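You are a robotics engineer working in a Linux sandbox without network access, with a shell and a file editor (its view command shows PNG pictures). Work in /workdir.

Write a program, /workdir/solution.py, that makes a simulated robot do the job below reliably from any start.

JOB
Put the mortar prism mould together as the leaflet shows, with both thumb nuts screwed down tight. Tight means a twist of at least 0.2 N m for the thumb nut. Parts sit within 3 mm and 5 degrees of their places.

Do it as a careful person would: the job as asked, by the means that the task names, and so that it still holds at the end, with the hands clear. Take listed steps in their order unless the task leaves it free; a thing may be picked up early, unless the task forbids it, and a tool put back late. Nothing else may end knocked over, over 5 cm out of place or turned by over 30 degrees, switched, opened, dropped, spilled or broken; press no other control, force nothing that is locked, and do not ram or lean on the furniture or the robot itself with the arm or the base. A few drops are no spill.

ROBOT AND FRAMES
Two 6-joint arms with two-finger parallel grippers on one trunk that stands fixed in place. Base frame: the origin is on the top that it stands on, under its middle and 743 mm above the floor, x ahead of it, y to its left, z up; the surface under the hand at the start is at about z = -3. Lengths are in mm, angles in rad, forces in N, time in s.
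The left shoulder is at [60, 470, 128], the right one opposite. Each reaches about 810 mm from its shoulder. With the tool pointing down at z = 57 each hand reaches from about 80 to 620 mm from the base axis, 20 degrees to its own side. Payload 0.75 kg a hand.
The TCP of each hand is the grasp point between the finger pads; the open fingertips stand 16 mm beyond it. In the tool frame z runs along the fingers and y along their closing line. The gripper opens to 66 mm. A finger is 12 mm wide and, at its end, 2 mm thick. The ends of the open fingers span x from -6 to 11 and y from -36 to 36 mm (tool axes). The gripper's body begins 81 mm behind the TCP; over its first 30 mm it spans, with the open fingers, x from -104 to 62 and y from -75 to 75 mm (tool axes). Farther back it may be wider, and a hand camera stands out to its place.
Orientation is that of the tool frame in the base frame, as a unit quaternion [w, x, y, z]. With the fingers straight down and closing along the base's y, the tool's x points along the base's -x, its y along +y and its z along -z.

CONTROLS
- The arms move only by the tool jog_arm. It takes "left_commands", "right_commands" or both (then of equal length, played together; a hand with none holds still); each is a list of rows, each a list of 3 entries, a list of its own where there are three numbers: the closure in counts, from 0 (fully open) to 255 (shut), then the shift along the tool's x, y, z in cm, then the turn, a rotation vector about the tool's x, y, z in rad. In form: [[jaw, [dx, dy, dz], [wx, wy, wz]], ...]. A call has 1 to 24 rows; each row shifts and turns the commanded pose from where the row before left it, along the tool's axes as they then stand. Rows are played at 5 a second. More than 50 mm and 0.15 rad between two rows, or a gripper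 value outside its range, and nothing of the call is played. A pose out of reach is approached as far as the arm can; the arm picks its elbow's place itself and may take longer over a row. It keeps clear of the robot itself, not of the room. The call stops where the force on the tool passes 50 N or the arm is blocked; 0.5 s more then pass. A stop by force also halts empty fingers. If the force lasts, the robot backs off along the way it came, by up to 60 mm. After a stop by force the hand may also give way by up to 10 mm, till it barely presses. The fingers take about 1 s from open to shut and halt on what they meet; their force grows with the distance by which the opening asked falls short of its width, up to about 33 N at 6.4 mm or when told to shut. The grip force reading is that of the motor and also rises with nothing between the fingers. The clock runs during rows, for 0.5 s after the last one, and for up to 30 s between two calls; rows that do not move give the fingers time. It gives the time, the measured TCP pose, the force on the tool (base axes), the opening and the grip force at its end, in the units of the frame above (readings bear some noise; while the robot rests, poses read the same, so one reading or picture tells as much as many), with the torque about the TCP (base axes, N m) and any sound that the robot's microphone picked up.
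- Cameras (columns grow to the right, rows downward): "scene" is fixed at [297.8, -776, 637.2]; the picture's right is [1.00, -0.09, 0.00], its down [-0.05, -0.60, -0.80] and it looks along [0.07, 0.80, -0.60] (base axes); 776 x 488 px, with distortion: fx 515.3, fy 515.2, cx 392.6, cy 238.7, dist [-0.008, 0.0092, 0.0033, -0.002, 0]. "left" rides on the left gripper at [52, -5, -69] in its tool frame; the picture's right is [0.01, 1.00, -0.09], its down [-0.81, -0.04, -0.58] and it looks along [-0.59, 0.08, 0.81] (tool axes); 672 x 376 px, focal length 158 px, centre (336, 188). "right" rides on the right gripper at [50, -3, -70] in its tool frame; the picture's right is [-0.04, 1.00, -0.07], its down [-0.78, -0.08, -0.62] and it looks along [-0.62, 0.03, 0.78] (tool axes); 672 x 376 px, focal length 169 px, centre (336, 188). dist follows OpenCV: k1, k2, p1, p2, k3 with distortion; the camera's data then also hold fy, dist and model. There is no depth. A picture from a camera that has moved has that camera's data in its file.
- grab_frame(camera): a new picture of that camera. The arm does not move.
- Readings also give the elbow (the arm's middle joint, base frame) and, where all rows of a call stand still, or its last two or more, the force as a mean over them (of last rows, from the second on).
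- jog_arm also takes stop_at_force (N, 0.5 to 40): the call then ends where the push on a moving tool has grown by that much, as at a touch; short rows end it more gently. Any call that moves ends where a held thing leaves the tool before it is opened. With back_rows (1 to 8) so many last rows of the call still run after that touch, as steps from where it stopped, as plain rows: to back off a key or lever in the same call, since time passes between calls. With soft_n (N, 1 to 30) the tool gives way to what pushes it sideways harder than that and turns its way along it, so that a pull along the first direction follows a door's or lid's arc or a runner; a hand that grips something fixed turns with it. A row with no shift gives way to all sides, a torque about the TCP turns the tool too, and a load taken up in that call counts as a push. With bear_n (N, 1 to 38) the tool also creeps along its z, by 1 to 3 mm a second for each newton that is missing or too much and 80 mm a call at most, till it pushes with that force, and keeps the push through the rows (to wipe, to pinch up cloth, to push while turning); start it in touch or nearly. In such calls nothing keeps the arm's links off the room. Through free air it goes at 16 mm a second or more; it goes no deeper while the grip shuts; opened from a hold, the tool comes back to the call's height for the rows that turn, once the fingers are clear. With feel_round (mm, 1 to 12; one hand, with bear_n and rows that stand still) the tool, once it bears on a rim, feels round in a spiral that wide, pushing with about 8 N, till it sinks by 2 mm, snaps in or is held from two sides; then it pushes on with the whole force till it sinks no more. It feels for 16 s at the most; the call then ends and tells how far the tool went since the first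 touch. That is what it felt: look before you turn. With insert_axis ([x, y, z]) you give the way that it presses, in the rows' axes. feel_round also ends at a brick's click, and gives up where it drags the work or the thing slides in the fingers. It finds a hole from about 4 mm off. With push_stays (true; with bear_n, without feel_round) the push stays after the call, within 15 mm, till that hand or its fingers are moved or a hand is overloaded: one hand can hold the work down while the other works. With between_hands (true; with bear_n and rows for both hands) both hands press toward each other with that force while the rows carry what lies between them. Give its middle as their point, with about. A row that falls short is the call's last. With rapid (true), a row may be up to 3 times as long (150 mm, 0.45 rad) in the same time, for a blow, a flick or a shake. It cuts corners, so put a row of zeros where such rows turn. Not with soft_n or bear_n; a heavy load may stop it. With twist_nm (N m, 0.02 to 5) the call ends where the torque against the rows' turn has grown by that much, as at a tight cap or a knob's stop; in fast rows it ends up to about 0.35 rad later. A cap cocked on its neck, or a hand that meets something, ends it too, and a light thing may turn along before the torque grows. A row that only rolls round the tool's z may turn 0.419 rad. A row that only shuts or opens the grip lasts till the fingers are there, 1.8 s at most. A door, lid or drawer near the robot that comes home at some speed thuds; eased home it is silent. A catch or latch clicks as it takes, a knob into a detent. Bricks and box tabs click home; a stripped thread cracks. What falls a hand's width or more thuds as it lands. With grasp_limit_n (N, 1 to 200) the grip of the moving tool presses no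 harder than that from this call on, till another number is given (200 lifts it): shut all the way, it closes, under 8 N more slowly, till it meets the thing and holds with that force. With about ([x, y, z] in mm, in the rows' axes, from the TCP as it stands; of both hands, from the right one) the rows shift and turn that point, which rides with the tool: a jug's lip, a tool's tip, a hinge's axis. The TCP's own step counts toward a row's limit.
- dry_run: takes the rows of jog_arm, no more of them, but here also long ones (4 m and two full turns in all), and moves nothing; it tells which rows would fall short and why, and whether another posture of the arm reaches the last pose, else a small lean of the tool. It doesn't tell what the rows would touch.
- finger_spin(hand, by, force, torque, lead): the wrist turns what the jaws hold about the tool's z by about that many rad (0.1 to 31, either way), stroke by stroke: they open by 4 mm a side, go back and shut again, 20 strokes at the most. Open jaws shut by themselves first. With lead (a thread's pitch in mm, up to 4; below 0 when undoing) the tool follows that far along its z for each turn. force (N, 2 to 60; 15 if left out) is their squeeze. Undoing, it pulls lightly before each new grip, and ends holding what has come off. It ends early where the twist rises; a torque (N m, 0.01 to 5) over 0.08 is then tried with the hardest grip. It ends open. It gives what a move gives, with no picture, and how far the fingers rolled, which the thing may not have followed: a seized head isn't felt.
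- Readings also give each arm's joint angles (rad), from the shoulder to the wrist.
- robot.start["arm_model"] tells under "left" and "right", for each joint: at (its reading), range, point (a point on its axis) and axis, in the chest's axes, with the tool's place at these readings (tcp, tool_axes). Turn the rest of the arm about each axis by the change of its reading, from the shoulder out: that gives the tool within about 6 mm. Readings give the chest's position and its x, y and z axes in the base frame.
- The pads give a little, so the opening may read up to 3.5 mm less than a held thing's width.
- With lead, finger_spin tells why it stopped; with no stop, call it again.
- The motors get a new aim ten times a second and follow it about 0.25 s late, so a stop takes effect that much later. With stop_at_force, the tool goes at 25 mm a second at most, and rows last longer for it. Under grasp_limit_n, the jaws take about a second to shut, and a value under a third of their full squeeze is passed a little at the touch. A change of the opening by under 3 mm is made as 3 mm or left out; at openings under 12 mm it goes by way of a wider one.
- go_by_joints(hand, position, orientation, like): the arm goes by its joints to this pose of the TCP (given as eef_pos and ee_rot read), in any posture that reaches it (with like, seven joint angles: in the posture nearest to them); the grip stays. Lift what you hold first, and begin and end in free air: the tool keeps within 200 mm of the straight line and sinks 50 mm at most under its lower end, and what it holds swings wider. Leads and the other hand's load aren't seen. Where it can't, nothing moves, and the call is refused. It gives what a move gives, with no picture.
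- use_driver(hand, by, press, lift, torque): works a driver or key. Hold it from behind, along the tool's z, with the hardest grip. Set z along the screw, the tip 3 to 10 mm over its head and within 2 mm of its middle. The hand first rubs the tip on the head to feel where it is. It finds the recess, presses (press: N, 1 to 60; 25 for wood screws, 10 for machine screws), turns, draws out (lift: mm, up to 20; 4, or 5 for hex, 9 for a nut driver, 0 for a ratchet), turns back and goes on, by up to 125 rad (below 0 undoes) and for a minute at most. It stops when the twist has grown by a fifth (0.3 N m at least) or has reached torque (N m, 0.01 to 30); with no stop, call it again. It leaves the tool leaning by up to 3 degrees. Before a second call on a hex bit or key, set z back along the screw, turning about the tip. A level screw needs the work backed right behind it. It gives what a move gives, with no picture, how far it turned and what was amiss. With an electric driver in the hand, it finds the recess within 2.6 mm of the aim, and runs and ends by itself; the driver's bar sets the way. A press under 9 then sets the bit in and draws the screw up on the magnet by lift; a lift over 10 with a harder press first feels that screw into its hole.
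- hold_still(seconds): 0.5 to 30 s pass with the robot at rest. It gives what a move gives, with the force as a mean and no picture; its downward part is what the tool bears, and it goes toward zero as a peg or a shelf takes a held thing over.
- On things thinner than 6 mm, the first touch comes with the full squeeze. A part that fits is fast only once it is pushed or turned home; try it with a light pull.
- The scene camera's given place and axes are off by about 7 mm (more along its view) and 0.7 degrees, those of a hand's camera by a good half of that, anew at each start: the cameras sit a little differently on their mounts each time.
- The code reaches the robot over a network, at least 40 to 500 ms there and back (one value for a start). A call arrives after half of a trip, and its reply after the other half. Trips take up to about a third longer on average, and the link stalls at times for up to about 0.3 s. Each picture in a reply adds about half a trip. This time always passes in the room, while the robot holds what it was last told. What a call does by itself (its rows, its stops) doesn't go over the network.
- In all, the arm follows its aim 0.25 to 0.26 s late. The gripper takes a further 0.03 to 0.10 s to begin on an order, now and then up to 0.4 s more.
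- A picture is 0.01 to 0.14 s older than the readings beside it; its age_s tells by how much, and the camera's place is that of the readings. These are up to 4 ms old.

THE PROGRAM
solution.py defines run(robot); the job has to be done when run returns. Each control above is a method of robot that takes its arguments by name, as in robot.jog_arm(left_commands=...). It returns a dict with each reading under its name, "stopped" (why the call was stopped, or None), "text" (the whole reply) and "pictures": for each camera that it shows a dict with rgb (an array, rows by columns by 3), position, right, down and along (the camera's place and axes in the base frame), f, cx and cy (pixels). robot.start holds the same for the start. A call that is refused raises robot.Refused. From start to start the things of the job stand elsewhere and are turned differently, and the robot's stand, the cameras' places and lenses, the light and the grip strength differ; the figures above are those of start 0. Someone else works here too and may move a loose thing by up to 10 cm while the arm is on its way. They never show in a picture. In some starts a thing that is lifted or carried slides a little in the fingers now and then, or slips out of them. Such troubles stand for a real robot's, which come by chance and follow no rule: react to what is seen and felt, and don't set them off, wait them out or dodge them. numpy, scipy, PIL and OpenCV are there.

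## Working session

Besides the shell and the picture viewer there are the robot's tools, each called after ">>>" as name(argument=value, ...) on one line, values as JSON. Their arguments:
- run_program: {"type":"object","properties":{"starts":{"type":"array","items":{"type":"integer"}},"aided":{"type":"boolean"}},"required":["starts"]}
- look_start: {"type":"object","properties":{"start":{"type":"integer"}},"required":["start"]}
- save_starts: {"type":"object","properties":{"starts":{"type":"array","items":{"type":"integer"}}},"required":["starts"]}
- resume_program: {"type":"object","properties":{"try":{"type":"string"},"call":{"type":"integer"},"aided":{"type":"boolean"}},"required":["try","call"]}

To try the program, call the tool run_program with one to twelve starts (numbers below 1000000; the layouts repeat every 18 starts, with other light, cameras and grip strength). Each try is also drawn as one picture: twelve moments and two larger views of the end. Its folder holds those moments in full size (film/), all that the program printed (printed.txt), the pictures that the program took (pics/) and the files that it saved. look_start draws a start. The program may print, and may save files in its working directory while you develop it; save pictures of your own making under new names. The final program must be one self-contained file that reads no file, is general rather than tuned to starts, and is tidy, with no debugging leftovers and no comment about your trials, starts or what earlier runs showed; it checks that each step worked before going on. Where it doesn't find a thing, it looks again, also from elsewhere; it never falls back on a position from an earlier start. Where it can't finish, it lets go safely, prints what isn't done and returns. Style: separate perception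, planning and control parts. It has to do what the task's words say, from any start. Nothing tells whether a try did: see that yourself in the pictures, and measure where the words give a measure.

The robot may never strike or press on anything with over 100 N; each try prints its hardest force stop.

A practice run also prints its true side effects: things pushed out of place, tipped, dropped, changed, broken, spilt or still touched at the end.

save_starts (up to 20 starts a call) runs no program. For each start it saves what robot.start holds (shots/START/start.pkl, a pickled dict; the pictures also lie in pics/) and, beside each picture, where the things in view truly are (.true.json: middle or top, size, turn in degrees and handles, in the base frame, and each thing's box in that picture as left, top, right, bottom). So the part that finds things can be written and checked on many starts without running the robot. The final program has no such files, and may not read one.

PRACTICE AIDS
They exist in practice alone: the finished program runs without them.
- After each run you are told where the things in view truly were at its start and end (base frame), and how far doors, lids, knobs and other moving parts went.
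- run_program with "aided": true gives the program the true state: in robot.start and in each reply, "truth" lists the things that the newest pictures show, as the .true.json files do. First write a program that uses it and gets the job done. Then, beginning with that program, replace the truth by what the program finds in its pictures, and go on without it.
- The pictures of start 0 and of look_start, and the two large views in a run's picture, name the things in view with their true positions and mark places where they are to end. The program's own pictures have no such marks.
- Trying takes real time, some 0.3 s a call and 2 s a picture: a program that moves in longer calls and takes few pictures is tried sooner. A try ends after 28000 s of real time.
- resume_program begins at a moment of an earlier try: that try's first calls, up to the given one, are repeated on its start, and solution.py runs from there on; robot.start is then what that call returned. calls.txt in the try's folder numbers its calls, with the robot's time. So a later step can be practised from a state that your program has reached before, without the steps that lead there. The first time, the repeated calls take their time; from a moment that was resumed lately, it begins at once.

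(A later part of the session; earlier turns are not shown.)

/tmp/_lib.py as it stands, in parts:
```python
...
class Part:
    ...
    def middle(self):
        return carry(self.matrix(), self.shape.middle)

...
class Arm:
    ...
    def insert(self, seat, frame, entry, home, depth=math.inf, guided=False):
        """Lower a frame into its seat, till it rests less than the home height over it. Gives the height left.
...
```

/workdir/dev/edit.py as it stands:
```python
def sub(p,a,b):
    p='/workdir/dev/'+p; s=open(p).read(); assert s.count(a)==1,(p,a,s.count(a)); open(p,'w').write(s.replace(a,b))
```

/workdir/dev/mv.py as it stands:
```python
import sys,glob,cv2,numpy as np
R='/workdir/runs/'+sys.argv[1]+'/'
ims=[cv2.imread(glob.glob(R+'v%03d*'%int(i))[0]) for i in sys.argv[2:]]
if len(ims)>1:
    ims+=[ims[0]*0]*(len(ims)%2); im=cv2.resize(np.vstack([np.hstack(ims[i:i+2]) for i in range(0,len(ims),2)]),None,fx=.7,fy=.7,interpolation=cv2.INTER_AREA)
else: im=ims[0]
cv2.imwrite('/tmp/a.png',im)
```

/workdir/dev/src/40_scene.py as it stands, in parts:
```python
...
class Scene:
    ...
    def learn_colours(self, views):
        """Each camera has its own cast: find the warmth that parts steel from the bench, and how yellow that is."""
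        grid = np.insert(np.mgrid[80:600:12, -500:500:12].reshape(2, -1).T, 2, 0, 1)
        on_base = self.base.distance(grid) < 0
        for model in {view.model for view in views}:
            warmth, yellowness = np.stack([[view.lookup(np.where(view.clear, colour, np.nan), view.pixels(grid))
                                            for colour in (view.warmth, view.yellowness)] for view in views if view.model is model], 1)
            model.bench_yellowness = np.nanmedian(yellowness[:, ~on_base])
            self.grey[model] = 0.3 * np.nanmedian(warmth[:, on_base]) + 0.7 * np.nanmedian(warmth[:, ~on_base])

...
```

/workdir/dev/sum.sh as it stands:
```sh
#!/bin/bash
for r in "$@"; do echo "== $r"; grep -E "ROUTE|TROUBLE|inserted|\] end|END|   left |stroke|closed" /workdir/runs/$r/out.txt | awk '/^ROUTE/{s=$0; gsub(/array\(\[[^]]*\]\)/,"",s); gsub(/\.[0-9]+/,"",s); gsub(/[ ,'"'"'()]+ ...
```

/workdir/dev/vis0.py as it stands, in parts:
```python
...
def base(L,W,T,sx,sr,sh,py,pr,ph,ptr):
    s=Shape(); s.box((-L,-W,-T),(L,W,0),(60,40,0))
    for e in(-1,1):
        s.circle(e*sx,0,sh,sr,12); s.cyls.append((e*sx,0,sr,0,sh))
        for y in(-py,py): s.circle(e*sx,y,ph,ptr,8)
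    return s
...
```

>>> run_program(starts=[114,109,121,122,123,124,125,126,127,128,129,130])

```text
start 114: the program ran to its end; ended at 1686 s after 1048 calls; force stops 0; side effects: none; picture: runs/032_start114/film.png
truly, at the start (base frame, mm): mould base middle [389.0, -25.0, 10.0], turned -20.0 degrees; end plate middle [193.0, -268.0, 14.0], turned 61.0 degrees; end plate middle [332.0, -429.0, 14.0], turned -103.0 degrees; mould divider middle [322.0, 276.0, 22.0], turned 2.0 degrees; mould divider middle [323.0, 232.0, 22.0], turned 2.0 degrees; mould divider middle [325.0, 189.0, 22.0], turned 2.0 degrees; mould divider middle [326.0, 145.0, 22.0], turned 2.0 degrees; thumb nut middle [244.0, 336.0, 7.0], turned 141.0 degrees; thumb nut middle [431.0, 360.0, 7.0], turned -163.0 degrees; leaflet middle [686.0, -170.0, 119.0], turned -79.0 degrees
truly, at the end (base frame, mm): mould base middle [389.0, -24.0, 10.0], turned -20.0 degrees; end plate middle [297.0, 8.0, 27.0], turned 160.0 degrees; end plate middle [481.0, -58.0, 27.0], turned -19.0 degrees; mould divider middle [413.0, 43.0, 27.0], turned 160.0 degrees; mould divider middle [397.0, -2.0, 27.0], turned 160.0 degrees; mould divider middle [381.0, -47.0, 27.0], turned 160.0 degrees; mould divider middle [365.0, -92.0, 27.0], turned 160.0 degrees; thumb nut middle [290.0, 11.0, 38.0], turned -93.0 degrees; thumb nut middle [489.0, -60.0, 38.0], turned -9.0 degrees
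Trouble: the thumb nut isn't where it was.
END True []

start 109: the program ran to its end; ended at 1428 s after 1191 calls; force stops 0; side effects: none; picture: runs/032_start109/film.png
truly, at the start (base frame, mm): mould base middle [365.0, -118.0, 8.0], turned -176.0 degrees; end plate middle [279.0, -360.0, 12.0], turned 82.0 degrees; end plate middle [238.0, -498.0, 12.0], turned 177.0 degrees; mould divider middle [264.0, 204.0, 22.0], turned -3.0 degrees; mould divider middle [273.0, 157.0, 22.0], turned -3.0 degrees; mould divider middle [259.0, 109.0, 22.0], turned -3.0 degrees; mould divider middle [257.0, 61.0, 22.0], turned -3.0 degrees; thumb nut middle [533.0, 73.0, 5.0], turned -16.0 degrees; thumb nut middle [279.0, 19.0, 11.0], turned -117.0 degrees; leaflet middle [646.0, -167.0, 115.0], turned -95.0 degrees
truly, at the end (base frame, mm): mould base middle [366.0, -118.0, 8.0], turned -176.0 degrees; end plate middle [259.0, -126.0, 27.0], turned -176.0 degrees; end plate middle [472.0, -110.0, 27.0], turned 4.0 degrees; mould divider middle [371.0, -196.0, 27.0], turned 4.0 degrees; mould divider middle [367.0, -144.0, 27.0], turned -176.0 degrees; mould divider middle [359.0, -40.0, 27.0], turned -176.0 degrees; mould divider middle [363.0, -92.0, 27.0], turned 4.0 degrees; thumb nut middle [250.0, -127.0, 39.0], turned 131.0 degrees; thumb nut middle [481.0, -110.0, 39.0], turned 4.0 degrees
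Trouble: the end plate isn't where it was.
END True []

start 121: the program ran to its end; ended at 1827 s after 1049 calls; force stops 0; side effects: none; picture: runs/032_start121/film.png
truly, at the start (base frame, mm): mould base middle [356.0, -118.0, 15.0], turned 90.0 degrees; end plate middle [246.0, -352.0, 19.0], turned -73.0 degrees; end plate middle [372.0, -435.0, 19.0], turned 105.0 degrees; mould divider middle [212.0, 229.0, 28.0], turned 3.0 degrees; mould divider middle [214.0, 181.0, 28.0], turned 3.0 degrees; mould divider middle [217.0, 134.0, 28.0], turned 3.0 degrees; mould divider middle [220.0, 86.0, 28.0], turned 3.0 degrees; thumb nut middle [371.0, 84.0, 21.0], turned 98.0 degrees; thumb nut middle [366.0, 176.0, 21.0], turned 125.0 degrees; leaflet middle [587.0, -106.0, 141.0], turned -87.0 degrees
truly, at the end (base frame, mm): mould base middle [356.0, -118.0, 15.0], turned 90.0 degrees; end plate middle [356.0, -225.0, 34.0], turned -90.0 degrees; end plate middle [357.0, -12.0, 34.0], turned 90.0 degrees; mould divider middle [278.0, -119.0, 34.0], turned -90.0 degrees; mould divider middle [382.0, -119.0, 34.0], turned 90.0 degrees; mould divider middle [330.0, -119.0, 34.0], turned 90.0 degrees; mould divider middle [434.0, -119.0, 34.0], turned 90.0 degrees; thumb nut middle [356.0, -234.0, 46.0], turned 126.0 degrees
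END True []

start 122: the program ran to its end; ended at 1248 s after 978 calls; force stops 0; side effects: none; picture: runs/032_start122/film.png
truly, at the start (base frame, mm): mould base middle [227.0, 18.0, 11.0], turned 77.0 degrees; end plate middle [479.0, -145.0, 15.0], turned -43.0 degrees; end plate middle [337.0, -269.0, 15.0], turned 133.0 degrees; mould divider middle [287.0, 361.0, 23.0], turned 6.0 degrees; mould divider middle [292.0, 318.0, 23.0], turned 6.0 degrees; mould divider middle [296.0, 276.0, 23.0], turned 6.0 degrees; mould divider middle [301.0, 233.0, 23.0], turned 6.0 degrees; thumb nut middle [475.0, 303.0, 8.0], turned -7.0 degrees; thumb nut middle [438.0, 208.0, 12.0], turned -77.0 degrees; leaflet middle [698.0, 80.0, 121.0], turned -85.0 degrees
truly, at the end (base frame, mm): mould base middle [227.0, 18.0, 11.0], turned 77.0 degrees; end plate middle [248.0, 112.0, 28.0], turned 77.0 degrees; end plate middle [206.0, -75.0, 28.0], turned -103.0 degrees; mould divider middle [249.0, 14.0, 28.0], turned 77.0 degrees; mould divider middle [204.0, 23.0, 28.0], turned 77.0 degrees; mould divider middle [295.0, 3.0, 28.0], turned 77.0 degrees; mould divider middle [159.0, 34.0, 28.0], turned -103.0 degrees; thumb nut middle [204.0, -82.0, 39.0], turned -42.0 degrees; thumb nut middle [250.0, 119.0, 39.0], turned -90.0 degrees
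Trouble: the left arm was stopped in row 5 (left hand): the held thing left the tool; the commanded pose is now the measured one.
Trouble: the divider isn't where it was.
END True []

start 123: the program ran to its end; ended at 1494 s after 1076 calls; force stops 0; side effects: none; picture: runs/032_start123/film.png
truly, at the start (base frame, mm): mould base middle [194.0, -84.0, 12.0], turned 97.0 degrees; end plate middle [504.0, -34.0, 16.0], turned 39.0 degrees; end plate middle [210.0, -348.0, 16.0], turned -147.0 degrees; mould divider middle [278.0, 318.0, 24.0], turned 2.0 degrees; mould divider middle [287.0, 274.0, 24.0], turned 1.0 degrees; mould divider middle [288.0, 229.0, 24.0], turned 1.0 degrees; mould divider middle [289.0, 185.0, 24.0], turned 1.0 degrees; thumb nut middle [487.0, 282.0, 9.0], turned 41.0 degrees; thumb nut middle [289.0, 381.0, 9.0], turned 99.0 degrees; leaflet middle [674.0, -72.0, 123.0], turned -88.0 degrees
truly, at the end (base frame, mm): mould base middle [194.0, -84.0, 12.0], turned 97.0 degrees; end plate middle [181.0, 15.0, 29.0], turned 97.0 degrees; end plate middle [207.0, -182.0, 29.0], turned -82.0 degrees; mould divider middle [266.0, -74.0, 29.0], turned 98.0 degrees; mould divider middle [218.0, -80.0, 29.0], turned 97.0 degrees; mould divider middle [170.0, -86.0, 29.0], turned 97.0 degrees; mould divider middle [122.0, -93.0, 29.0], turned 97.0 degrees; thumb nut middle [181.0, 23.0, 41.0], turned -51.0 degrees; thumb nut middle [208.0, -190.0, 41.0], turned 119.0 degrees
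Trouble: the end plate doesn't go into its place.
END True []

start 124: the program ran to its end; ended at 1251 s after 867 calls; force stops 0; side effects: none; picture: runs/032_start124/film.png
truly, at the start (base frame, mm): mould base middle [225.0, 64.0, 14.0], turned -169.0 degrees; end plate middle [442.0, -191.0, 18.0], turned -56.0 degrees; end plate middle [268.0, -259.0, 18.0], turned -175.0 degrees; mould divider middle [301.0, 385.0, 27.0], turned 1.0 degrees; mould divider middle [301.0, 339.0, 27.0], turned 1.0 degrees; mould divider middle [302.0, 294.0, 27.0], turned 1.0 degrees; mould divider middle [314.0, 247.0, 27.0], turned 1.0 degrees; thumb nut middle [481.0, 430.0, 11.0], turned 144.0 degrees; thumb nut middle [452.0, -10.0, 11.0], turned 135.0 degrees; leaflet middle [607.0, 141.0, 124.0], turned -95.0 degrees
truly, at the end (base frame, mm): mould base middle [225.0, 64.0, 14.0], turned -169.0 degrees; end plate middle [325.0, 84.0, 32.0], turned 11.0 degrees; end plate middle [124.0, 43.0, 32.0], turned -168.0 degrees; mould divider middle [229.0, 40.0, 32.0], turned -169.0 degrees; mould divider middle [219.0, 88.0, 32.0], turned 11.0 degrees; mould divider middle [239.0, -9.0, 32.0], turned -169.0 degrees; mould divider middle [209.0, 137.0, 32.0], turned 11.0 degrees; thumb nut middle [333.0, 86.0, 44.0], turned 111.0 degrees; thumb nut middle [117.0, 42.0, 44.0], turned 135.0 degrees
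END True []

start 125: the program ran to its end; ended at 1668 s after 1085 calls; force stops 0; side effects: none; picture: runs/032_start125/film.png
truly, at the start (base frame, mm): mould base middle [348.0, 23.0, 8.0], turned -39.0 degrees; end plate middle [238.0, -155.0, 11.0], turned 107.0 degrees; end plate middle [208.0, -365.0, 11.0], turned 6.0 degrees; mould divider middle [319.0, 357.0, 20.0], turned -5.0 degrees; mould divider middle [311.0, 313.0, 20.0], turned -5.0 degrees; mould divider middle [307.0, 270.0, 20.0], turned -5.0 degrees; mould divider middle [303.0, 226.0, 20.0], turned -5.0 degrees; thumb nut middle [446.0, 412.0, 5.0], turned -123.0 degrees; thumb nut middle [499.0, 249.0, 5.0], turned -138.0 degrees; leaflet middle [657.0, -39.0, 126.0], turned -88.0 degrees
truly, at the end (base frame, mm): mould base middle [348.0, 23.0, 8.0], turned -39.0 degrees; end plate middle [424.0, -39.0, 25.0], turned -39.0 degrees; end plate middle [273.0, 85.0, 25.0], turned 141.0 degrees; mould divider middle [333.0, 5.0, 25.0], turned 141.0 degrees; mould divider middle [303.0, -32.0, 25.0], turned 141.0 degrees; mould divider middle [364.0, 41.0, 25.0], turned 141.0 degrees; mould divider middle [393.0, 79.0, 25.0], turned -39.0 degrees; thumb nut middle [266.0, 90.0, 36.0], turned 59.0 degrees; thumb nut middle [430.0, -44.0, 36.0], turned -155.0 degrees
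  return np.nanmean(a, axis, out=out, keepdims=keepdims)
Trouble: a part isn't to be found.
Trouble: the left arm was stopped in row 1 (left hand): the held thing left the tool; the commanded pose is now the measured one.
END True []

start 126: the program ran to its end; ended at 1308 s after 885 calls; force stops 0; side effects: none; picture: runs/032_start126/film.png
truly, at the start (base frame, mm): mould base middle [349.0, 54.0, 13.0], turned -178.0 degrees; end plate middle [373.0, -175.0, 16.0], turned -91.0 degrees; end plate middle [384.0, -351.0, 16.0], turned 61.0 degrees; mould divider middle [294.0, 315.0, 25.0], turned 5.0 degrees; mould divider middle [298.0, 271.0, 25.0], turned 5.0 degrees; mould divider middle [301.0, 228.0, 25.0], turned 5.0 degrees; mould divider middle [305.0, 184.0, 25.0], turned 5.0 degrees; thumb nut middle [250.0, 406.0, 10.0], turned 94.0 degrees; thumb nut middle [290.0, 359.0, 14.0], turned 90.0 degrees; leaflet middle [689.0, -99.0, 140.0], turned -84.0 degrees
truly, at the end (base frame, mm): mould base middle [349.0, 54.0, 13.0], turned -178.0 degrees; end plate middle [251.0, 51.0, 30.0], turned -178.0 degrees; end plate middle [446.0, 57.0, 30.0], turned 3.0 degrees; mould divider middle [349.0, 30.0, 30.0], turned -178.0 degrees; mould divider middle [351.0, -18.0, 30.0], turned -178.0 degrees; mould divider middle [346.0, 125.0, 30.0], turned -178.0 degrees; mould divider middle [347.0, 78.0, 30.0], turned -178.0 degrees; thumb nut middle [454.0, 58.0, 41.0], turned 33.0 degrees; thumb nut middle [243.0, 51.0, 41.0], turned -136.0 degrees
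END True []

start 127: the program ran to its end; ended at 2079 s after 1488 calls; force stops 0; side effects: none; picture: runs/032_start127/film.png
truly, at the start (base frame, mm): mould base middle [365.0, -118.0, 8.0], turned -176.0 degrees; end plate middle [279.0, -360.0, 12.0], turned 82.0 degrees; end plate middle [238.0, -498.0, 12.0], turned 177.0 degrees; mould divider middle [264.0, 204.0, 22.0], turned -3.0 degrees; mould divider middle [273.0, 157.0, 22.0], turned -3.0 degrees; mould divider middle [259.0, 109.0, 22.0], turned -3.0 degrees; mould divider middle [257.0, 61.0, 22.0], turned -3.0 degrees; thumb nut middle [532.0, 73.0, 5.0], turned -15.0 degrees; thumb nut middle [279.0, 20.0, 11.0], turned -117.0 degrees; leaflet middle [646.0, -167.0, 115.0], turned -95.0 degrees
truly, at the end (base frame, mm): mould base middle [366.0, -118.0, 8.0], turned -176.0 degrees; end plate middle [472.0, -110.0, 27.0], turned 4.0 degrees; end plate middle [259.0, -126.0, 27.0], turned -176.0 degrees; mould divider middle [359.0, -40.0, 27.0], turned -176.0 degrees; mould divider middle [363.0, -93.0, 27.0], turned -176.0 degrees; mould divider middle [367.0, -144.0, 27.0], turned 5.0 degrees; mould divider middle [371.0, -196.0, 27.0], turned -176.0 degrees; thumb nut middle [250.0, -127.0, 39.0], turned 8.0 degrees; thumb nut middle [481.0, -109.0, 39.0], turned -27.0 degrees
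Trouble: the right arm was stopped in row 6 (right hand): the held thing left the tool; the commanded pose is now the measured one.
Trouble: the right arm was stopped in row 24 (right hand): the held thing left the tool; the commanded pose is now the measured one.
Trouble: the right arm was stopped in row 4 (right hand): the held thing left the tool; the commanded pose is now the measured one.
Trouble: the divider doesn't go into its place.
Trouble: the divider doesn't go into its place.
END True []

start 128: the program ran to its end; ended at 1219 s after 957 calls; force stops 0; side effects: none; picture: runs/032_start128/film.png
truly, at the start (base frame, mm): mould base middle [275.0, 34.0, 10.0], turned 8.0 degrees; end plate middle [334.0, -202.0, 14.0], turned -111.0 degrees; end plate middle [263.0, -392.0, 14.0], turned -159.0 degrees; mould divider middle [279.0, 339.0, 23.0], turned 2.0 degrees; mould divider middle [281.0, 293.0, 23.0], turned 2.0 degrees; mould divider middle [283.0, 248.0, 23.0], turned 2.0 degrees; mould divider middle [284.0, 203.0, 23.0], turned 2.0 degrees; thumb nut middle [479.0, 46.0, 7.0], turned 170.0 degrees; thumb nut middle [488.0, 188.0, 7.0], turned -116.0 degrees; leaflet middle [649.0, 74.0, 129.0], turned -88.0 degrees
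truly, at the end (base frame, mm): mould base middle [275.0, 34.0, 10.0], turned 8.0 degrees; end plate middle [174.0, 21.0, 28.0], turned -172.0 degrees; end plate middle [375.0, 48.0, 28.0], turned 8.0 degrees; mould divider middle [285.0, -39.0, 28.0], turned -172.0 degrees; mould divider middle [278.0, 10.0, 28.0], turned -172.0 degrees; mould divider middle [271.0, 59.0, 28.0], turned -172.0 degrees; mould divider middle [264.0, 108.0, 28.0], turned 8.0 degrees; thumb nut middle [383.0, 49.0, 39.0], turned 2.0 degrees; thumb nut middle [166.0, 19.0, 39.0], turned -80.0 degrees
Trouble: the thumb nut isn't where it was.
Trouble: the left arm doesn't follow its aim.
END True []

start 129: the program ran to its end; ended at 1599 s after 1196 calls; force stops 0; side effects: none; picture: runs/032_start129/film.png
truly, at the start (base frame, mm): mould base middle [370.0, 0.0, 17.0], turned 169.0 degrees; end plate middle [352.0, -238.0, 21.0], turned -96.0 degrees; end plate middle [347.0, -408.0, 21.0], turned 132.0 degrees; mould divider middle [313.0, 348.0, 30.0], turned 3.0 degrees; mould divider middle [315.0, 300.0, 30.0], turned 3.0 degrees; mould divider middle [318.0, 252.0, 30.0], turned 3.0 degrees; mould divider middle [320.0, 203.0, 30.0], turned 3.0 degrees; thumb nut middle [501.0, 275.0, 18.0], turned -27.0 degrees; thumb nut middle [539.0, 382.0, 13.0], turned -109.0 degrees; leaflet middle [689.0, 110.0, 129.0], turned -82.0 degrees
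truly, at the end (base frame, mm): mould base middle [370.0, 0.0, 17.0], turned 169.0 degrees; end plate middle [264.0, 20.0, 36.0], turned 169.0 degrees; end plate middle [476.0, -21.0, 36.0], turned -10.0 degrees; mould divider middle [385.0, 77.0, 36.0], turned 169.0 degrees; mould divider middle [375.0, 26.0, 36.0], turned 169.0 degrees; mould divider middle [365.0, -26.0, 36.0], turned 169.0 degrees; mould divider middle [355.0, -78.0, 36.0], turned 169.0 degrees; thumb nut middle [485.0, -22.0, 48.0], turned -36.0 degrees; thumb nut middle [256.0, 22.0, 48.0], turned -97.0 degrees
END True []

start 130: the program ran to its end; ended at 1186 s after 1017 calls; force stops 0; side effects: none; picture: runs/032_start130/film.png
truly, at the start (base frame, mm): mould base middle [228.0, 39.0, 7.0], turned -173.0 degrees; end plate middle [378.0, -326.0, 10.0], turned -45.0 degrees; end plate middle [402.0, -203.0, 10.0], turned -108.0 degrees; mould divider middle [302.0, 395.0, 19.0], turned 5.0 degrees; mould divider middle [306.0, 353.0, 19.0], turned 5.0 degrees; mould divider middle [310.0, 310.0, 19.0], turned 5.0 degrees; mould divider middle [313.0, 268.0, 19.0], turned 5.0 degrees; thumb nut middle [475.0, 157.0, 3.0], turned -69.0 degrees; thumb nut middle [516.0, 356.0, 3.0], turned -50.0 degrees; leaflet middle [684.0, 193.0, 117.0], turned -82.0 degrees
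truly, at the end (base frame, mm): mould base middle [228.0, 39.0, 7.0], turned -173.0 degrees; end plate middle [133.0, 27.0, 23.0], turned -173.0 degrees; end plate middle [323.0, 50.0, 23.0], turned 7.0 degrees; mould divider middle [231.0, 16.0, 23.0], turned -173.0 degrees; mould divider middle [236.0, -31.0, 23.0], turned -173.0 degrees; mould divider middle [225.0, 62.0, 23.0], turned 7.0 degrees; mould divider middle [219.0, 108.0, 23.0], turned 7.0 degrees; thumb nut middle [126.0, 26.0, 34.0], turned -2.0 degrees; thumb nut middle [331.0, 51.0, 34.0], turned -176.0 degrees
Trouble: the end plate isn't where it was.
Trouble: the divider doesn't go into its place.
END True []
```

```bash
cd /workdir/dev; cp -r src keep/src_032; ./sum.sh 032_start121 032_start123 032_start127 032_start128 032_start130; grep -v "swung" ../runs/032_start125/out.txt | head -40 | cut -c1-170; grep -h LENGTHWISE ../runs/032_*/out.txt
```

```text
== 032_start121

end plate 43 [ 246 -338 15] [ right 0 10 ]: in1.1 L0.88
end plate 91 [ 380 -443 15] [ right 0 20 ]: in0.1 L0.87
thumb nut 139 [370 88 19] [ right -45 right 0 ]: in-0.9 L0.77
thumb nut 184 [134 -69 21] [ right 0 ]: in7.3 S5.7/t0.1 L0.77
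thumb nut 348 [365 181 19] [ left -60 left 0 ]: in-2.4 L0.77
thumb nut 395 [454 252 21] [ left 0 ]: in7.1 S5.7/t1.1 L0.81
divider 570 [209 232 25] [ left 0 20 right 0 10 ]: in1.5 L0.84
divider 616 [142 -45 15] [ right 0 10 ]: E-6.25 NOT36.6 in-0.9 L0.79
divider 698 [216 137 25] [ left 0 10 right 0 10 ]: in1.0 L0.85
divider 744 [142 -7 15] [ right 0 10 ]: E-5.5 NOT35.1 in-0.0 L0.81
divider 826 [212 185 25] [ left 0 10 right 0 10 ]: in0.7 L0.85
divider 873 [141 -8 15] [ right 0 10 ]: in-0.0 L0.85
divider 932 [219 89 25] [ left 0 10 right 0 20 ]: in1.1 L0.86
divider 981 [141 -7 15] [ right 0 20 ]: in-0.4 L0.88 <END True [] 1049 1827.1 real 1989>
== 032_start123

end plate 44 [ 222 -343 10 ] [ right 0 10 ]: in1.7 L0.77
end plate 97 [497 -39 10 ] [ left 1 -40 ]: NOT16.4 NOT16.6 NOT16.6 <TROUBLE 213 the end plate doesn't go into its place> in0.7 L0.84
end plate 252 [120 103 10 ] [ left 0 10 ]: in0.4 L0.85
thumb nut 300 [488 284 5 ] [ left -60 left 0 ]: in-0.6 L0.75
thumb nut 343 [164 89 15] [ left 0 ]: in7.2 S5.7/t0.0 L0.83
thumb nut 525 [289 383 5] [ left 60 right 0 ]: in-1.5 L0.82
thumb nut 568 [257 -97 29] [ right 0 ]: in7.5 S5.7/t0.1 L0.81
divider 747 [279. 319 21] [ left 0 30 ]: in-0.0 L0.86
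divider 812 [291 187 20. ] [ left 0 -10 ]: E12.0 NOT24.1 E3.75 NOT32.3 in-0.2 L0.75
divider 930 [288 230 20] [ left 0 -10 ]: E5.0 NOT32.0 in0.1 L0.76
divider 1009 [287 275 20] [ left 0 -10 ]: in-1.0 L0.79 <END True [] 1076 1493.8 real 1743>
== 032_start127

end plate 43 [ 251 -501 10] [ right 0 10 ]: in1.1 L0.87
end plate 90 [ 279 -374 10] [ right 1 30 ]: in1.0 L0.90
thumb nut 138 [537 71 2] [ left -60 right 0 ]: in-2.4 L0.70
thumb nut 188 [134 -72 16] [ right 0 ]: in10.7 S5.7/t0.1 L0.83
thumb nut 392 [283 18 16] [ right -90 right -60 right 0 ]: in2.8 L0.63
thumb nut 434 [153 -74 2] [ right -60 right 0 ]: in-2.5 L0.66
thumb nut 478 [ 477 -301 16] [ right 0 ]: <TROUBLE 495 the right arm was stopped in row 6 (right hand): the held thing left the tool;>
thumb nut 505 [ 474 -337 2] [ right -60 right 0 ]: <TROUBLE 525 the right arm was stopped in row 24 (right hand): the held thing left the tool>
thumb nut 535 [ 309 -121 16] [ right -60 right 0 ]: <TROUBLE 553 the right arm was stopped in row 4 (right hand): the held thing left the tool;>
thumb nut 567 [ 313 -117 16] [ left 45 right 0 ]: in-1.5 L0.69
thumb nut 615 [175 -44 16] [ right 0 ]: in9.4 S5.7/t0.1 L0.69
divider 852 [261 59 20] [ right 0 20 ]: E-5.75 NOT37.4 E3.75 NOT36.8 E-3.75 NOT36.0 <TROUBLE 936 the divider doesn't go into its place> E8.5 in-3.0 L0.80
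divider 975 [ 292 -274 10] [ right 0 10 ]: E5.75 in-0.9 L0.86
divider 1030 [264 107 20] [ left 0 0 right 0 10 ]: E3.5 in2.0 L0.83
divider 1081 [151 -2 10] [ right 0 10 ]: in-0.0 L0.84
divider 1144 [278 155 20] [ left 0 0 right 0 10 ]: in1.0 L0.81
divider 1187 [151 -2 10] [ right 0 10 ]: E3.25 E-5.75 NOT35.3 E5.5 NOT36.4 E7.25 E-5.25 NOT37.4 <TROUBLE 1270 the divider doesn't go into its place> E12.0 in-7.0 L0.89
divider 1312 [ 132 -148 10] [ right 0 10 ]: in-0.5 L0.86
divider 1369 [269 200 20] [ left 0 10 right 0 20 ]: in0.7 L0.83
divider 1412 [135 25 10] [ right 0 20 ]: in0.0 L0.82 <END True [] 1488 2078.9 real 2362>
== 032_start128

end plate 44 [ 336 -193 12] [ right 0 20 ]: in1.6 L0.88
end plate 92 [ 272 -390 12] [ right 1 40 ]: in1.0 L0.81
thumb nut 145 [486 188 7] [ left -60 left 0 ]: <TROUBLE 154 the thumb nut isn't where it was>
thumb nut 168 [444 107 4] [ left -52 left 0 ]: in1.4 L0.78
thumb nut 217 [249 84 31] [ left 0 ]: in6.9 S5.7/t0.2 L0.83
thumb nut 393 [475 42 4] [ left 90 left -60 left 0 ]: <TROUBLE 436 the left arm doesn't follow its aim> in-1.3 L0.80
thumb nut 474 [144 269 4] [ left -60 left 0 ]: in-0.6 L0.81
thumb nut 519 [249 31 31] [ left 0 ]: in6.7 S5.7/t0.2 L0.73
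divider 734 [281 202 22 ] [ left 0 10 ]: in0.6 L0.83
divider 784 [279 247 22] [ left 0 10 ]: in0.5 L0.86
divider 837 [278 293 23] [ left 0 10 ]: in0.2 L0.78
divider 891 [276 338 22] [ left 0 20 ]: in0.1 L0.77 <END True [] 957 1219.3 real 1608>
== 032_start130

end plate 44 [ 369 -315 4 ] [ right 0 20 ]: <TROUBLE 52 the end plate isn't where it was>
end plate 66 [ 334 -377 4 ] [ right 0 20 ]: in1.2 L0.89
end plate 116 [ 404 -189 4 ] [ right 1 20 ]: in0.6 L0.91
thumb nut 169 [471 162 -2] [ left -60 left 0 ]: in-1.6 L0.78
thumb nut 214 [420 131 9] [ left 0 ]: in6.7 S4.1/t0.1 L0.79
thumb nut 429 [511 362 -0] [ left -60 left 0 ]: in-1.5 L0.81
thumb nut 470 [419 131 9] [ left 0 ]: in6.9 S5.7/t0.2 L0.81
divider 653 [308 272 14] [ left 0 10 ]: in0.6 L0.89
divider 706 [304 315 15] [ left 0 10 ]: in-0.3 L0.89
divider 761 [295 400 15] [ left 0 10 ]: E4.75 E5.5 NOT28.6 E-4.75 NOT32.8 in-0.9 L0.82
divider 859 [300 358 15] [ left 0 20 ]: E6.5 E7.25 NOT25.6 <TROUBLE 909 the divider doesn't go into its place> in-0.2 L0.89
divider 945 [381 110 4 ] [ left 0 10 ]: E2.75 in0.4 L0.79 <END True [] 1017 1185.9 real 1495>
SAVED 0 t=0 real 0
   leaflet [0.8, 0.79, 0.79, 0.81, 0.81, 0.81, 0.76, 0.75, 0.77]
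   search False ['end plate', 'divider'] 6 [('e', 0.55, [413.0, -36.0, 16.0]), ('e', 0.55, [278.0, 75.0, 16.0]), ('d', 0.55, [299.0, -35.0, 16.0])]
   search False ['end plate', 'divider'] 6 [('e', 0.55, [413.0, -36.0, 16.0]), ('e', 0.55, [278.0, 75.0, 16.0]), ('d', 0.55, [299.0, -36.0, 16.0])]
   search False ['end plate', 'divider'] 6 [('e', 0.55, [413.0, -36.0, 16.0]), ('e', 0.55, [278.0, 75.0, 16.0]), ('d', 0.55, [299.0, -36.0, 16.0])]
   search False ['end plate', 'divider'] 6 [('e', 0.55, [413.0, -36.0, 16.0]), ('e', 0.55, [278.0, 75.0, 16.0]), ('d', 0.55, [298.0, -36.0, 16.0])]
   search True ['thumb nut'] 72 [('t', 0.86, [447.0, 409.0, -1.0]), ('t', 0.86, [447.0, 409.0, -1.0]), ('t', 0.85, [447.0, 410.0, -1.0])]
     new thumb nut [447.1  409.44  -1.01] lean 87 novelty 1.00 0.80
     new thumb nut [499.09 245.62  -7.29] lean 88 novelty 1.00 0.67
     review base None [345.42  19.2   -3.41] 0.85 [0.2 -0.3 0.0 | -0.03 -0.01 -0.00]
     review thumb nut None [447.85 410.53  -5.  ] 0.88 [0.7 1.1 0.7 | 0.01 -0.01 0.70]
     review thumb nut None [500.4  245.79  -6.01] 0.88 [1.3 0.2 -0.3 | -0.05 0.06 -0.12]
     review base None [344.85  19.26  -3.41] 0.86 [-0.5 0.1 -0.0 | -0.03 0.00 0.05]
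     review thumb nut None [447.14 408.8   -4.75] 0.83 [-0.7 -1.7 0.9 | -0.04 0.03 -0.31]
     review thumb nut None [499.15 244.53  -5.08] 0.83 [-1.2 -1.3 0.6 | -0.04 0.04 -0.08]
   search False ['end plate', 'divider'] 6 [('e', 0.55, [412.0, -36.0, 16.0]), ('e', 0.55, [278.0, 74.0, 15.0]), ('d', 0.55, [298.0, -38.0, 16.0])]
   search True ['end plate', 'divider'] 6 [('e', 0.55, [412.0, -36.0, 16.0]), ('e', 0.55, [278.0, 74.0, 15.0]), ('d', 0.55, [298.0, -38.0, 16.0])]
     review base None [344.85  19.23  -3.42] 0.86 [-0.1 -0.1 -0.0 | -0.02 0.00 0.00]
     review thumb nut None [446.8  408.09  -4.55] 0.91 [-0.3 -0.7 1.1 | -0.09 0.06 -0.12]
     review thumb nut None [498.99 244.17  -4.84] 0.83 [-0.2 -0.4 0.9 | -0.05 0.06 0.03]
  [000] around
  [001] around
  [002] around
  [003] around
     review base None [344.89  19.93  -3.39] 0.88 [0.2 0.0 0.0 | -0.04 0.06 0.01]
     review thumb nut None [445.86 406.09  -5.33] 0.89 [-0.9 -2.0 0.4 | -0.00 0.00 0.02]
     review thumb nut None [498.82 244.28  -4.76] 0.82 [-0.2 0.1 0.9 | -0.05 0.05 0.01]
   search False ['end plate', 'divider'] 6 [('e', 0.55, [413.0, -35.0, 16.0]), ('e', 0.55, [277.0, 75.0, 16.0]), ('d', 0.55, [298.0, -35.0, 16.0])]
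   search True ['end plate', 'divider'] 6 [('e', 0.55, [413.0, -35.0, 16.0]), ('e', 0.55, [277.0, 75.0, 16.0]), ('d', 0.55, [298.0, -35.0, 16.0])]
     review base None [344.81  19.92  -3.35] 0.88 [-0.1 -0.1 0.0 | -0.03 0.05 0.00]
     review thumb nut None [445.86 406.07  -5.32] 0.88 [0.0 -0.0 0.4 | 0.00 -0.00 0.01]
     review thumb nut None [498.85 244.3   -4.75] 0.82 [0.0 0.0 0.9 | -0.05 0.06 0.01]
  [004] around
  [005] around
  [006] around
  [007] around
     review base None [344.73  19.88  -3.31] 0.88 [-0.1 -0.0 0.0 | -0.03 0.04 0.00]
     review thumb nut None [445.59 406.2   -5.33] 0.89 [-0.3 0.1 0.4 | 0.01 -0.00 -0.07]
     review thumb nut None [498.18 244.34  -4.94] 0.85 [-0.7 0.0 0.8 | -0.01 0.01 -0.02]
   search False ['end plate', 'divider'] 6 [('e', 0.55, [413.0, -35.0, 16.0]), ('e', 0.55, [277.0, 75.0, 16.0]), ('d', 0.55, [298.0, -35.0, 16.0])]
```

View /workdir/runs/032_start121/film.png

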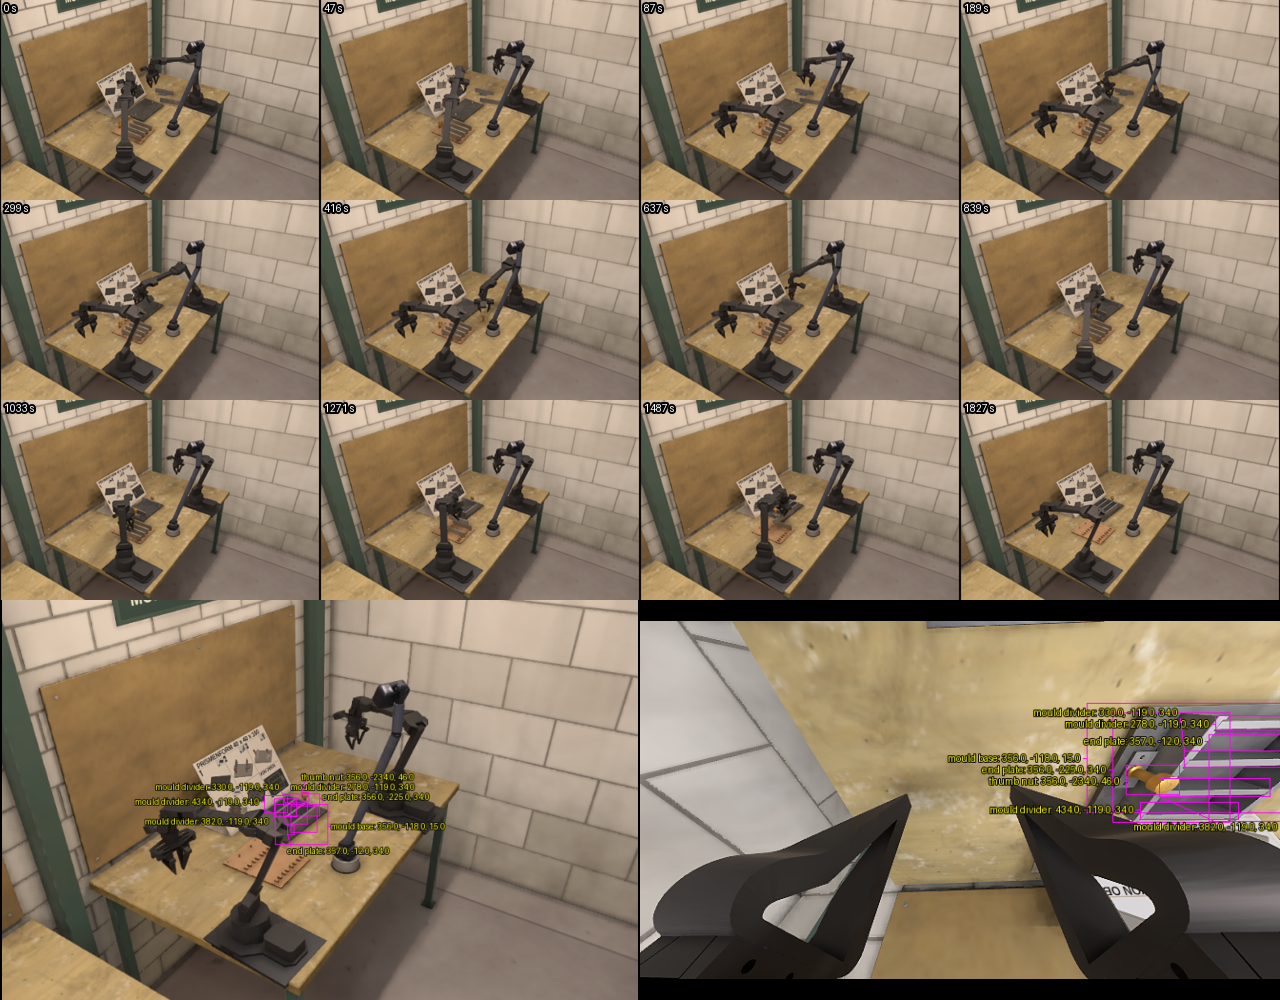

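```bash
cd /workdir/dev; grep -B14 -A4 "TROUBLE 436" ../runs/032_start128/out.txt | cut -c1-260; n=$(ls ../runs/032_start121 | grep -E "^v[0-9]+" | tail -1 | cut -c2-4 | sed 's/^0*//'); python3 mv.py 032_start121 $((n-1)) $n
```

```text
  [048] load 0.73 [-1.8 -0.1 1.2 | 0.14 -0.73 0.50] 25.8
     ins h 7.4 behind 0.0
       nudge [2.6 -2.4 -0.0 | -0.63 -0.67 0.44] rise -2.2 stir 0.0 z 19.0 press -6.1 [0.1 0.6 0.9] [10. 24. -7.  4.  1. 18.]
     ins h 5.1 behind 0.0
       nudge [-0.8 -0.4 -0.0 | -0.09 0.56 -0.21] rise -2.0 stir 0.0 z 16.4 press -6.8 [0.1 0.8 0.8] [10. 23. -6.  9. -3. 18.]
     ins h 2.7 behind 0.0
       nudge [0.7 0.5 -0.0 | 0.12 0.02 -0.25] rise -2.0 stir 0.0 z 14.5 press -2.9 [0.1 0.9 0.3] [10. 21. -2. 11. -5. 21.]
     ins h 0.8 behind 0.1
       nudge [-0.2 0.6 -0.0 | 0.08 -0.02 -0.28] rise -2.0 stir 0.0 z 13.9 press 5.4 [0.1 0.4 0.6] [10. 29. -1. 17.  0. 14.]
     ins h -0.0 behind 1.3
       nudge [-0.8 0.9 0.0 | 0.25 0.32 0.08] rise -2.0 stir 0.0 z 13.5 press 5.5 [0.1 0.2 0.5] [12. 40.  1. 20. -0. 12.]
     ins h -0.4 behind 2.7
   #435 jog_arm None ["left hand out of reach, approached as far as the arm can: row 1 (row 1: the arm would meet the robot's body; short by 4.0 mm and 0.017 rad)"]
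   gave in [-0. -0.  0. -0.  0.  2.]
TROUBLE 436 the left arm doesn't follow its aim
       nudge [0.0 0.0 0.0 | 0.00 0.00 0.00] rise 5.0 stir 0.0 z 16.1 press -14.4 [0.  0.4 0. ] [  0. -10.  -9.   5.  -6.   1.]
       nudge [-1.3 -1.5 0.0 | -0.43 0.75 1.28] rise 5.0 stir 0.0 z 20.1 press -16.9 [0.  0.7 0.1] [ -0. -11. -18.  -6.   2.   8.]
       swung left [-0.28 -0.34  2.07  0.06  1.39  2.39] [246.2 422.3 163.0 | -172.62 -49.09 1.35]
       swung left [-0.24 -0.42  2.12  0.06  1.42  0.93] [229.3 432.9 167.3 | -94.67 -152.43 0.06]
```

View /tmp/a.png

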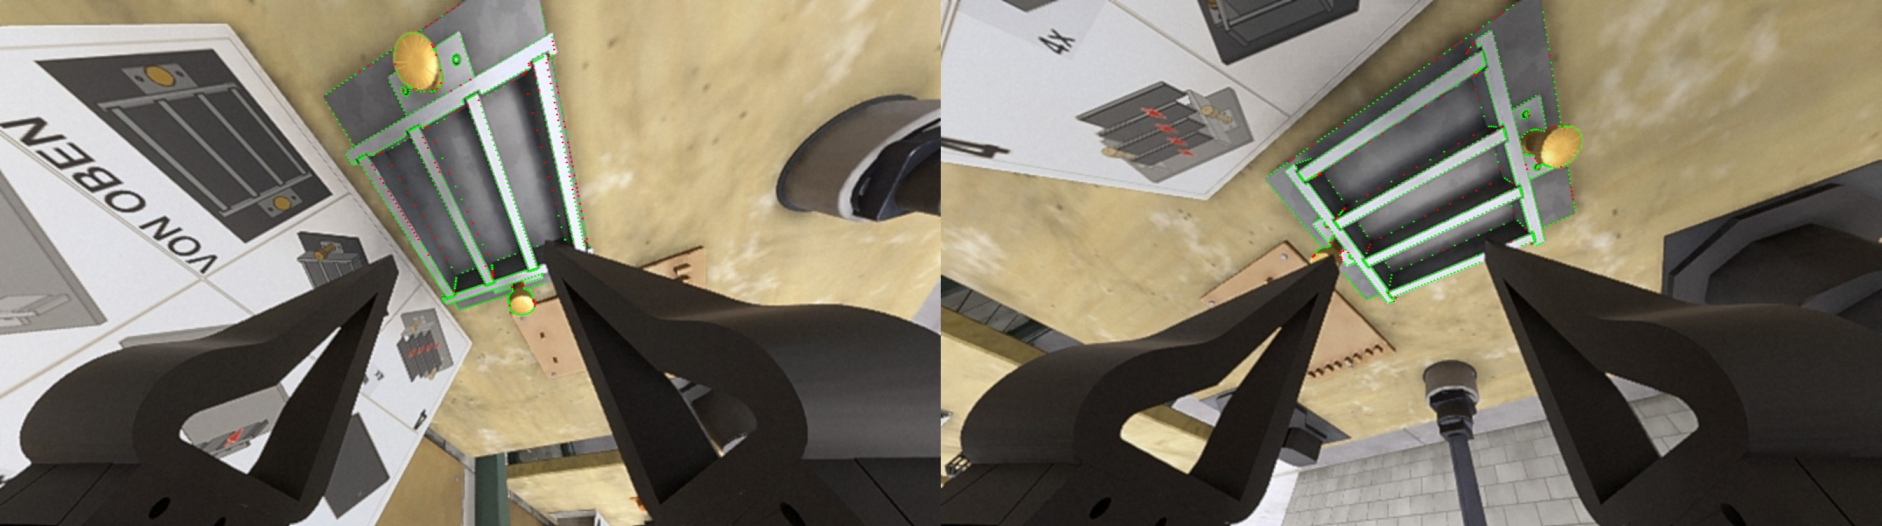

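```bash
cd /workdir/dev; cat > /tmp/e.py <<'EOF'
from edit import sub
sub('src/40_scene.py','''        grid = np.insert(np.mgrid[80:600:12, -500:500:12].reshape(2, -1).T, 2, 0, 1)
''','''        grid = np.insert(np.mgrid[80:600:12.0, -500:500:12.0].reshape(2, -1).T, 2, self.base.middle()[2] - 3, 1)
''')
EOF
PYTHONPATH=. python3 /tmp/e.py; grep -n "def base_shape" -A8 src/10_shapes.py; python3 bench.py 032_start125 031_start112; ./build.sh devhooks.py devrun.py
```

```text
94:def base_shape():
95-    """Origin: the middle of the top face; x runs from stud to stud."""
96-    shape = Shape()
97-    shape.boxes.append(((-BASE_X, -BASE_Y, -BASE_THICKNESS), (BASE_X, BASE_Y, 0)))
98-    shape.ridges = [((-BASE_X, BASE_Y, 0), (BASE_X, BASE_Y, 0)), ((BASE_X, -BASE_Y, 0), (BASE_X, BASE_Y, 0))]
99-    shape.rectangle(BASE_X, BASE_Y, 0, (60, 40))
100-    shape.rectangle(BASE_X, BASE_Y, -BASE_THICKNESS, (30, 20), 0.1)
101-    for x in (-STUD_X, STUD_X):
102-        shape.cylinders.append((x, 0, 3, 0, STUD_TOP))
032_start125 49s s0.949 miss [] agree mean 0.75 min 0.40 | 0.86
031_start112 51s s0.929 miss [] agree mean 0.76 min 0.64 | 0.76
```

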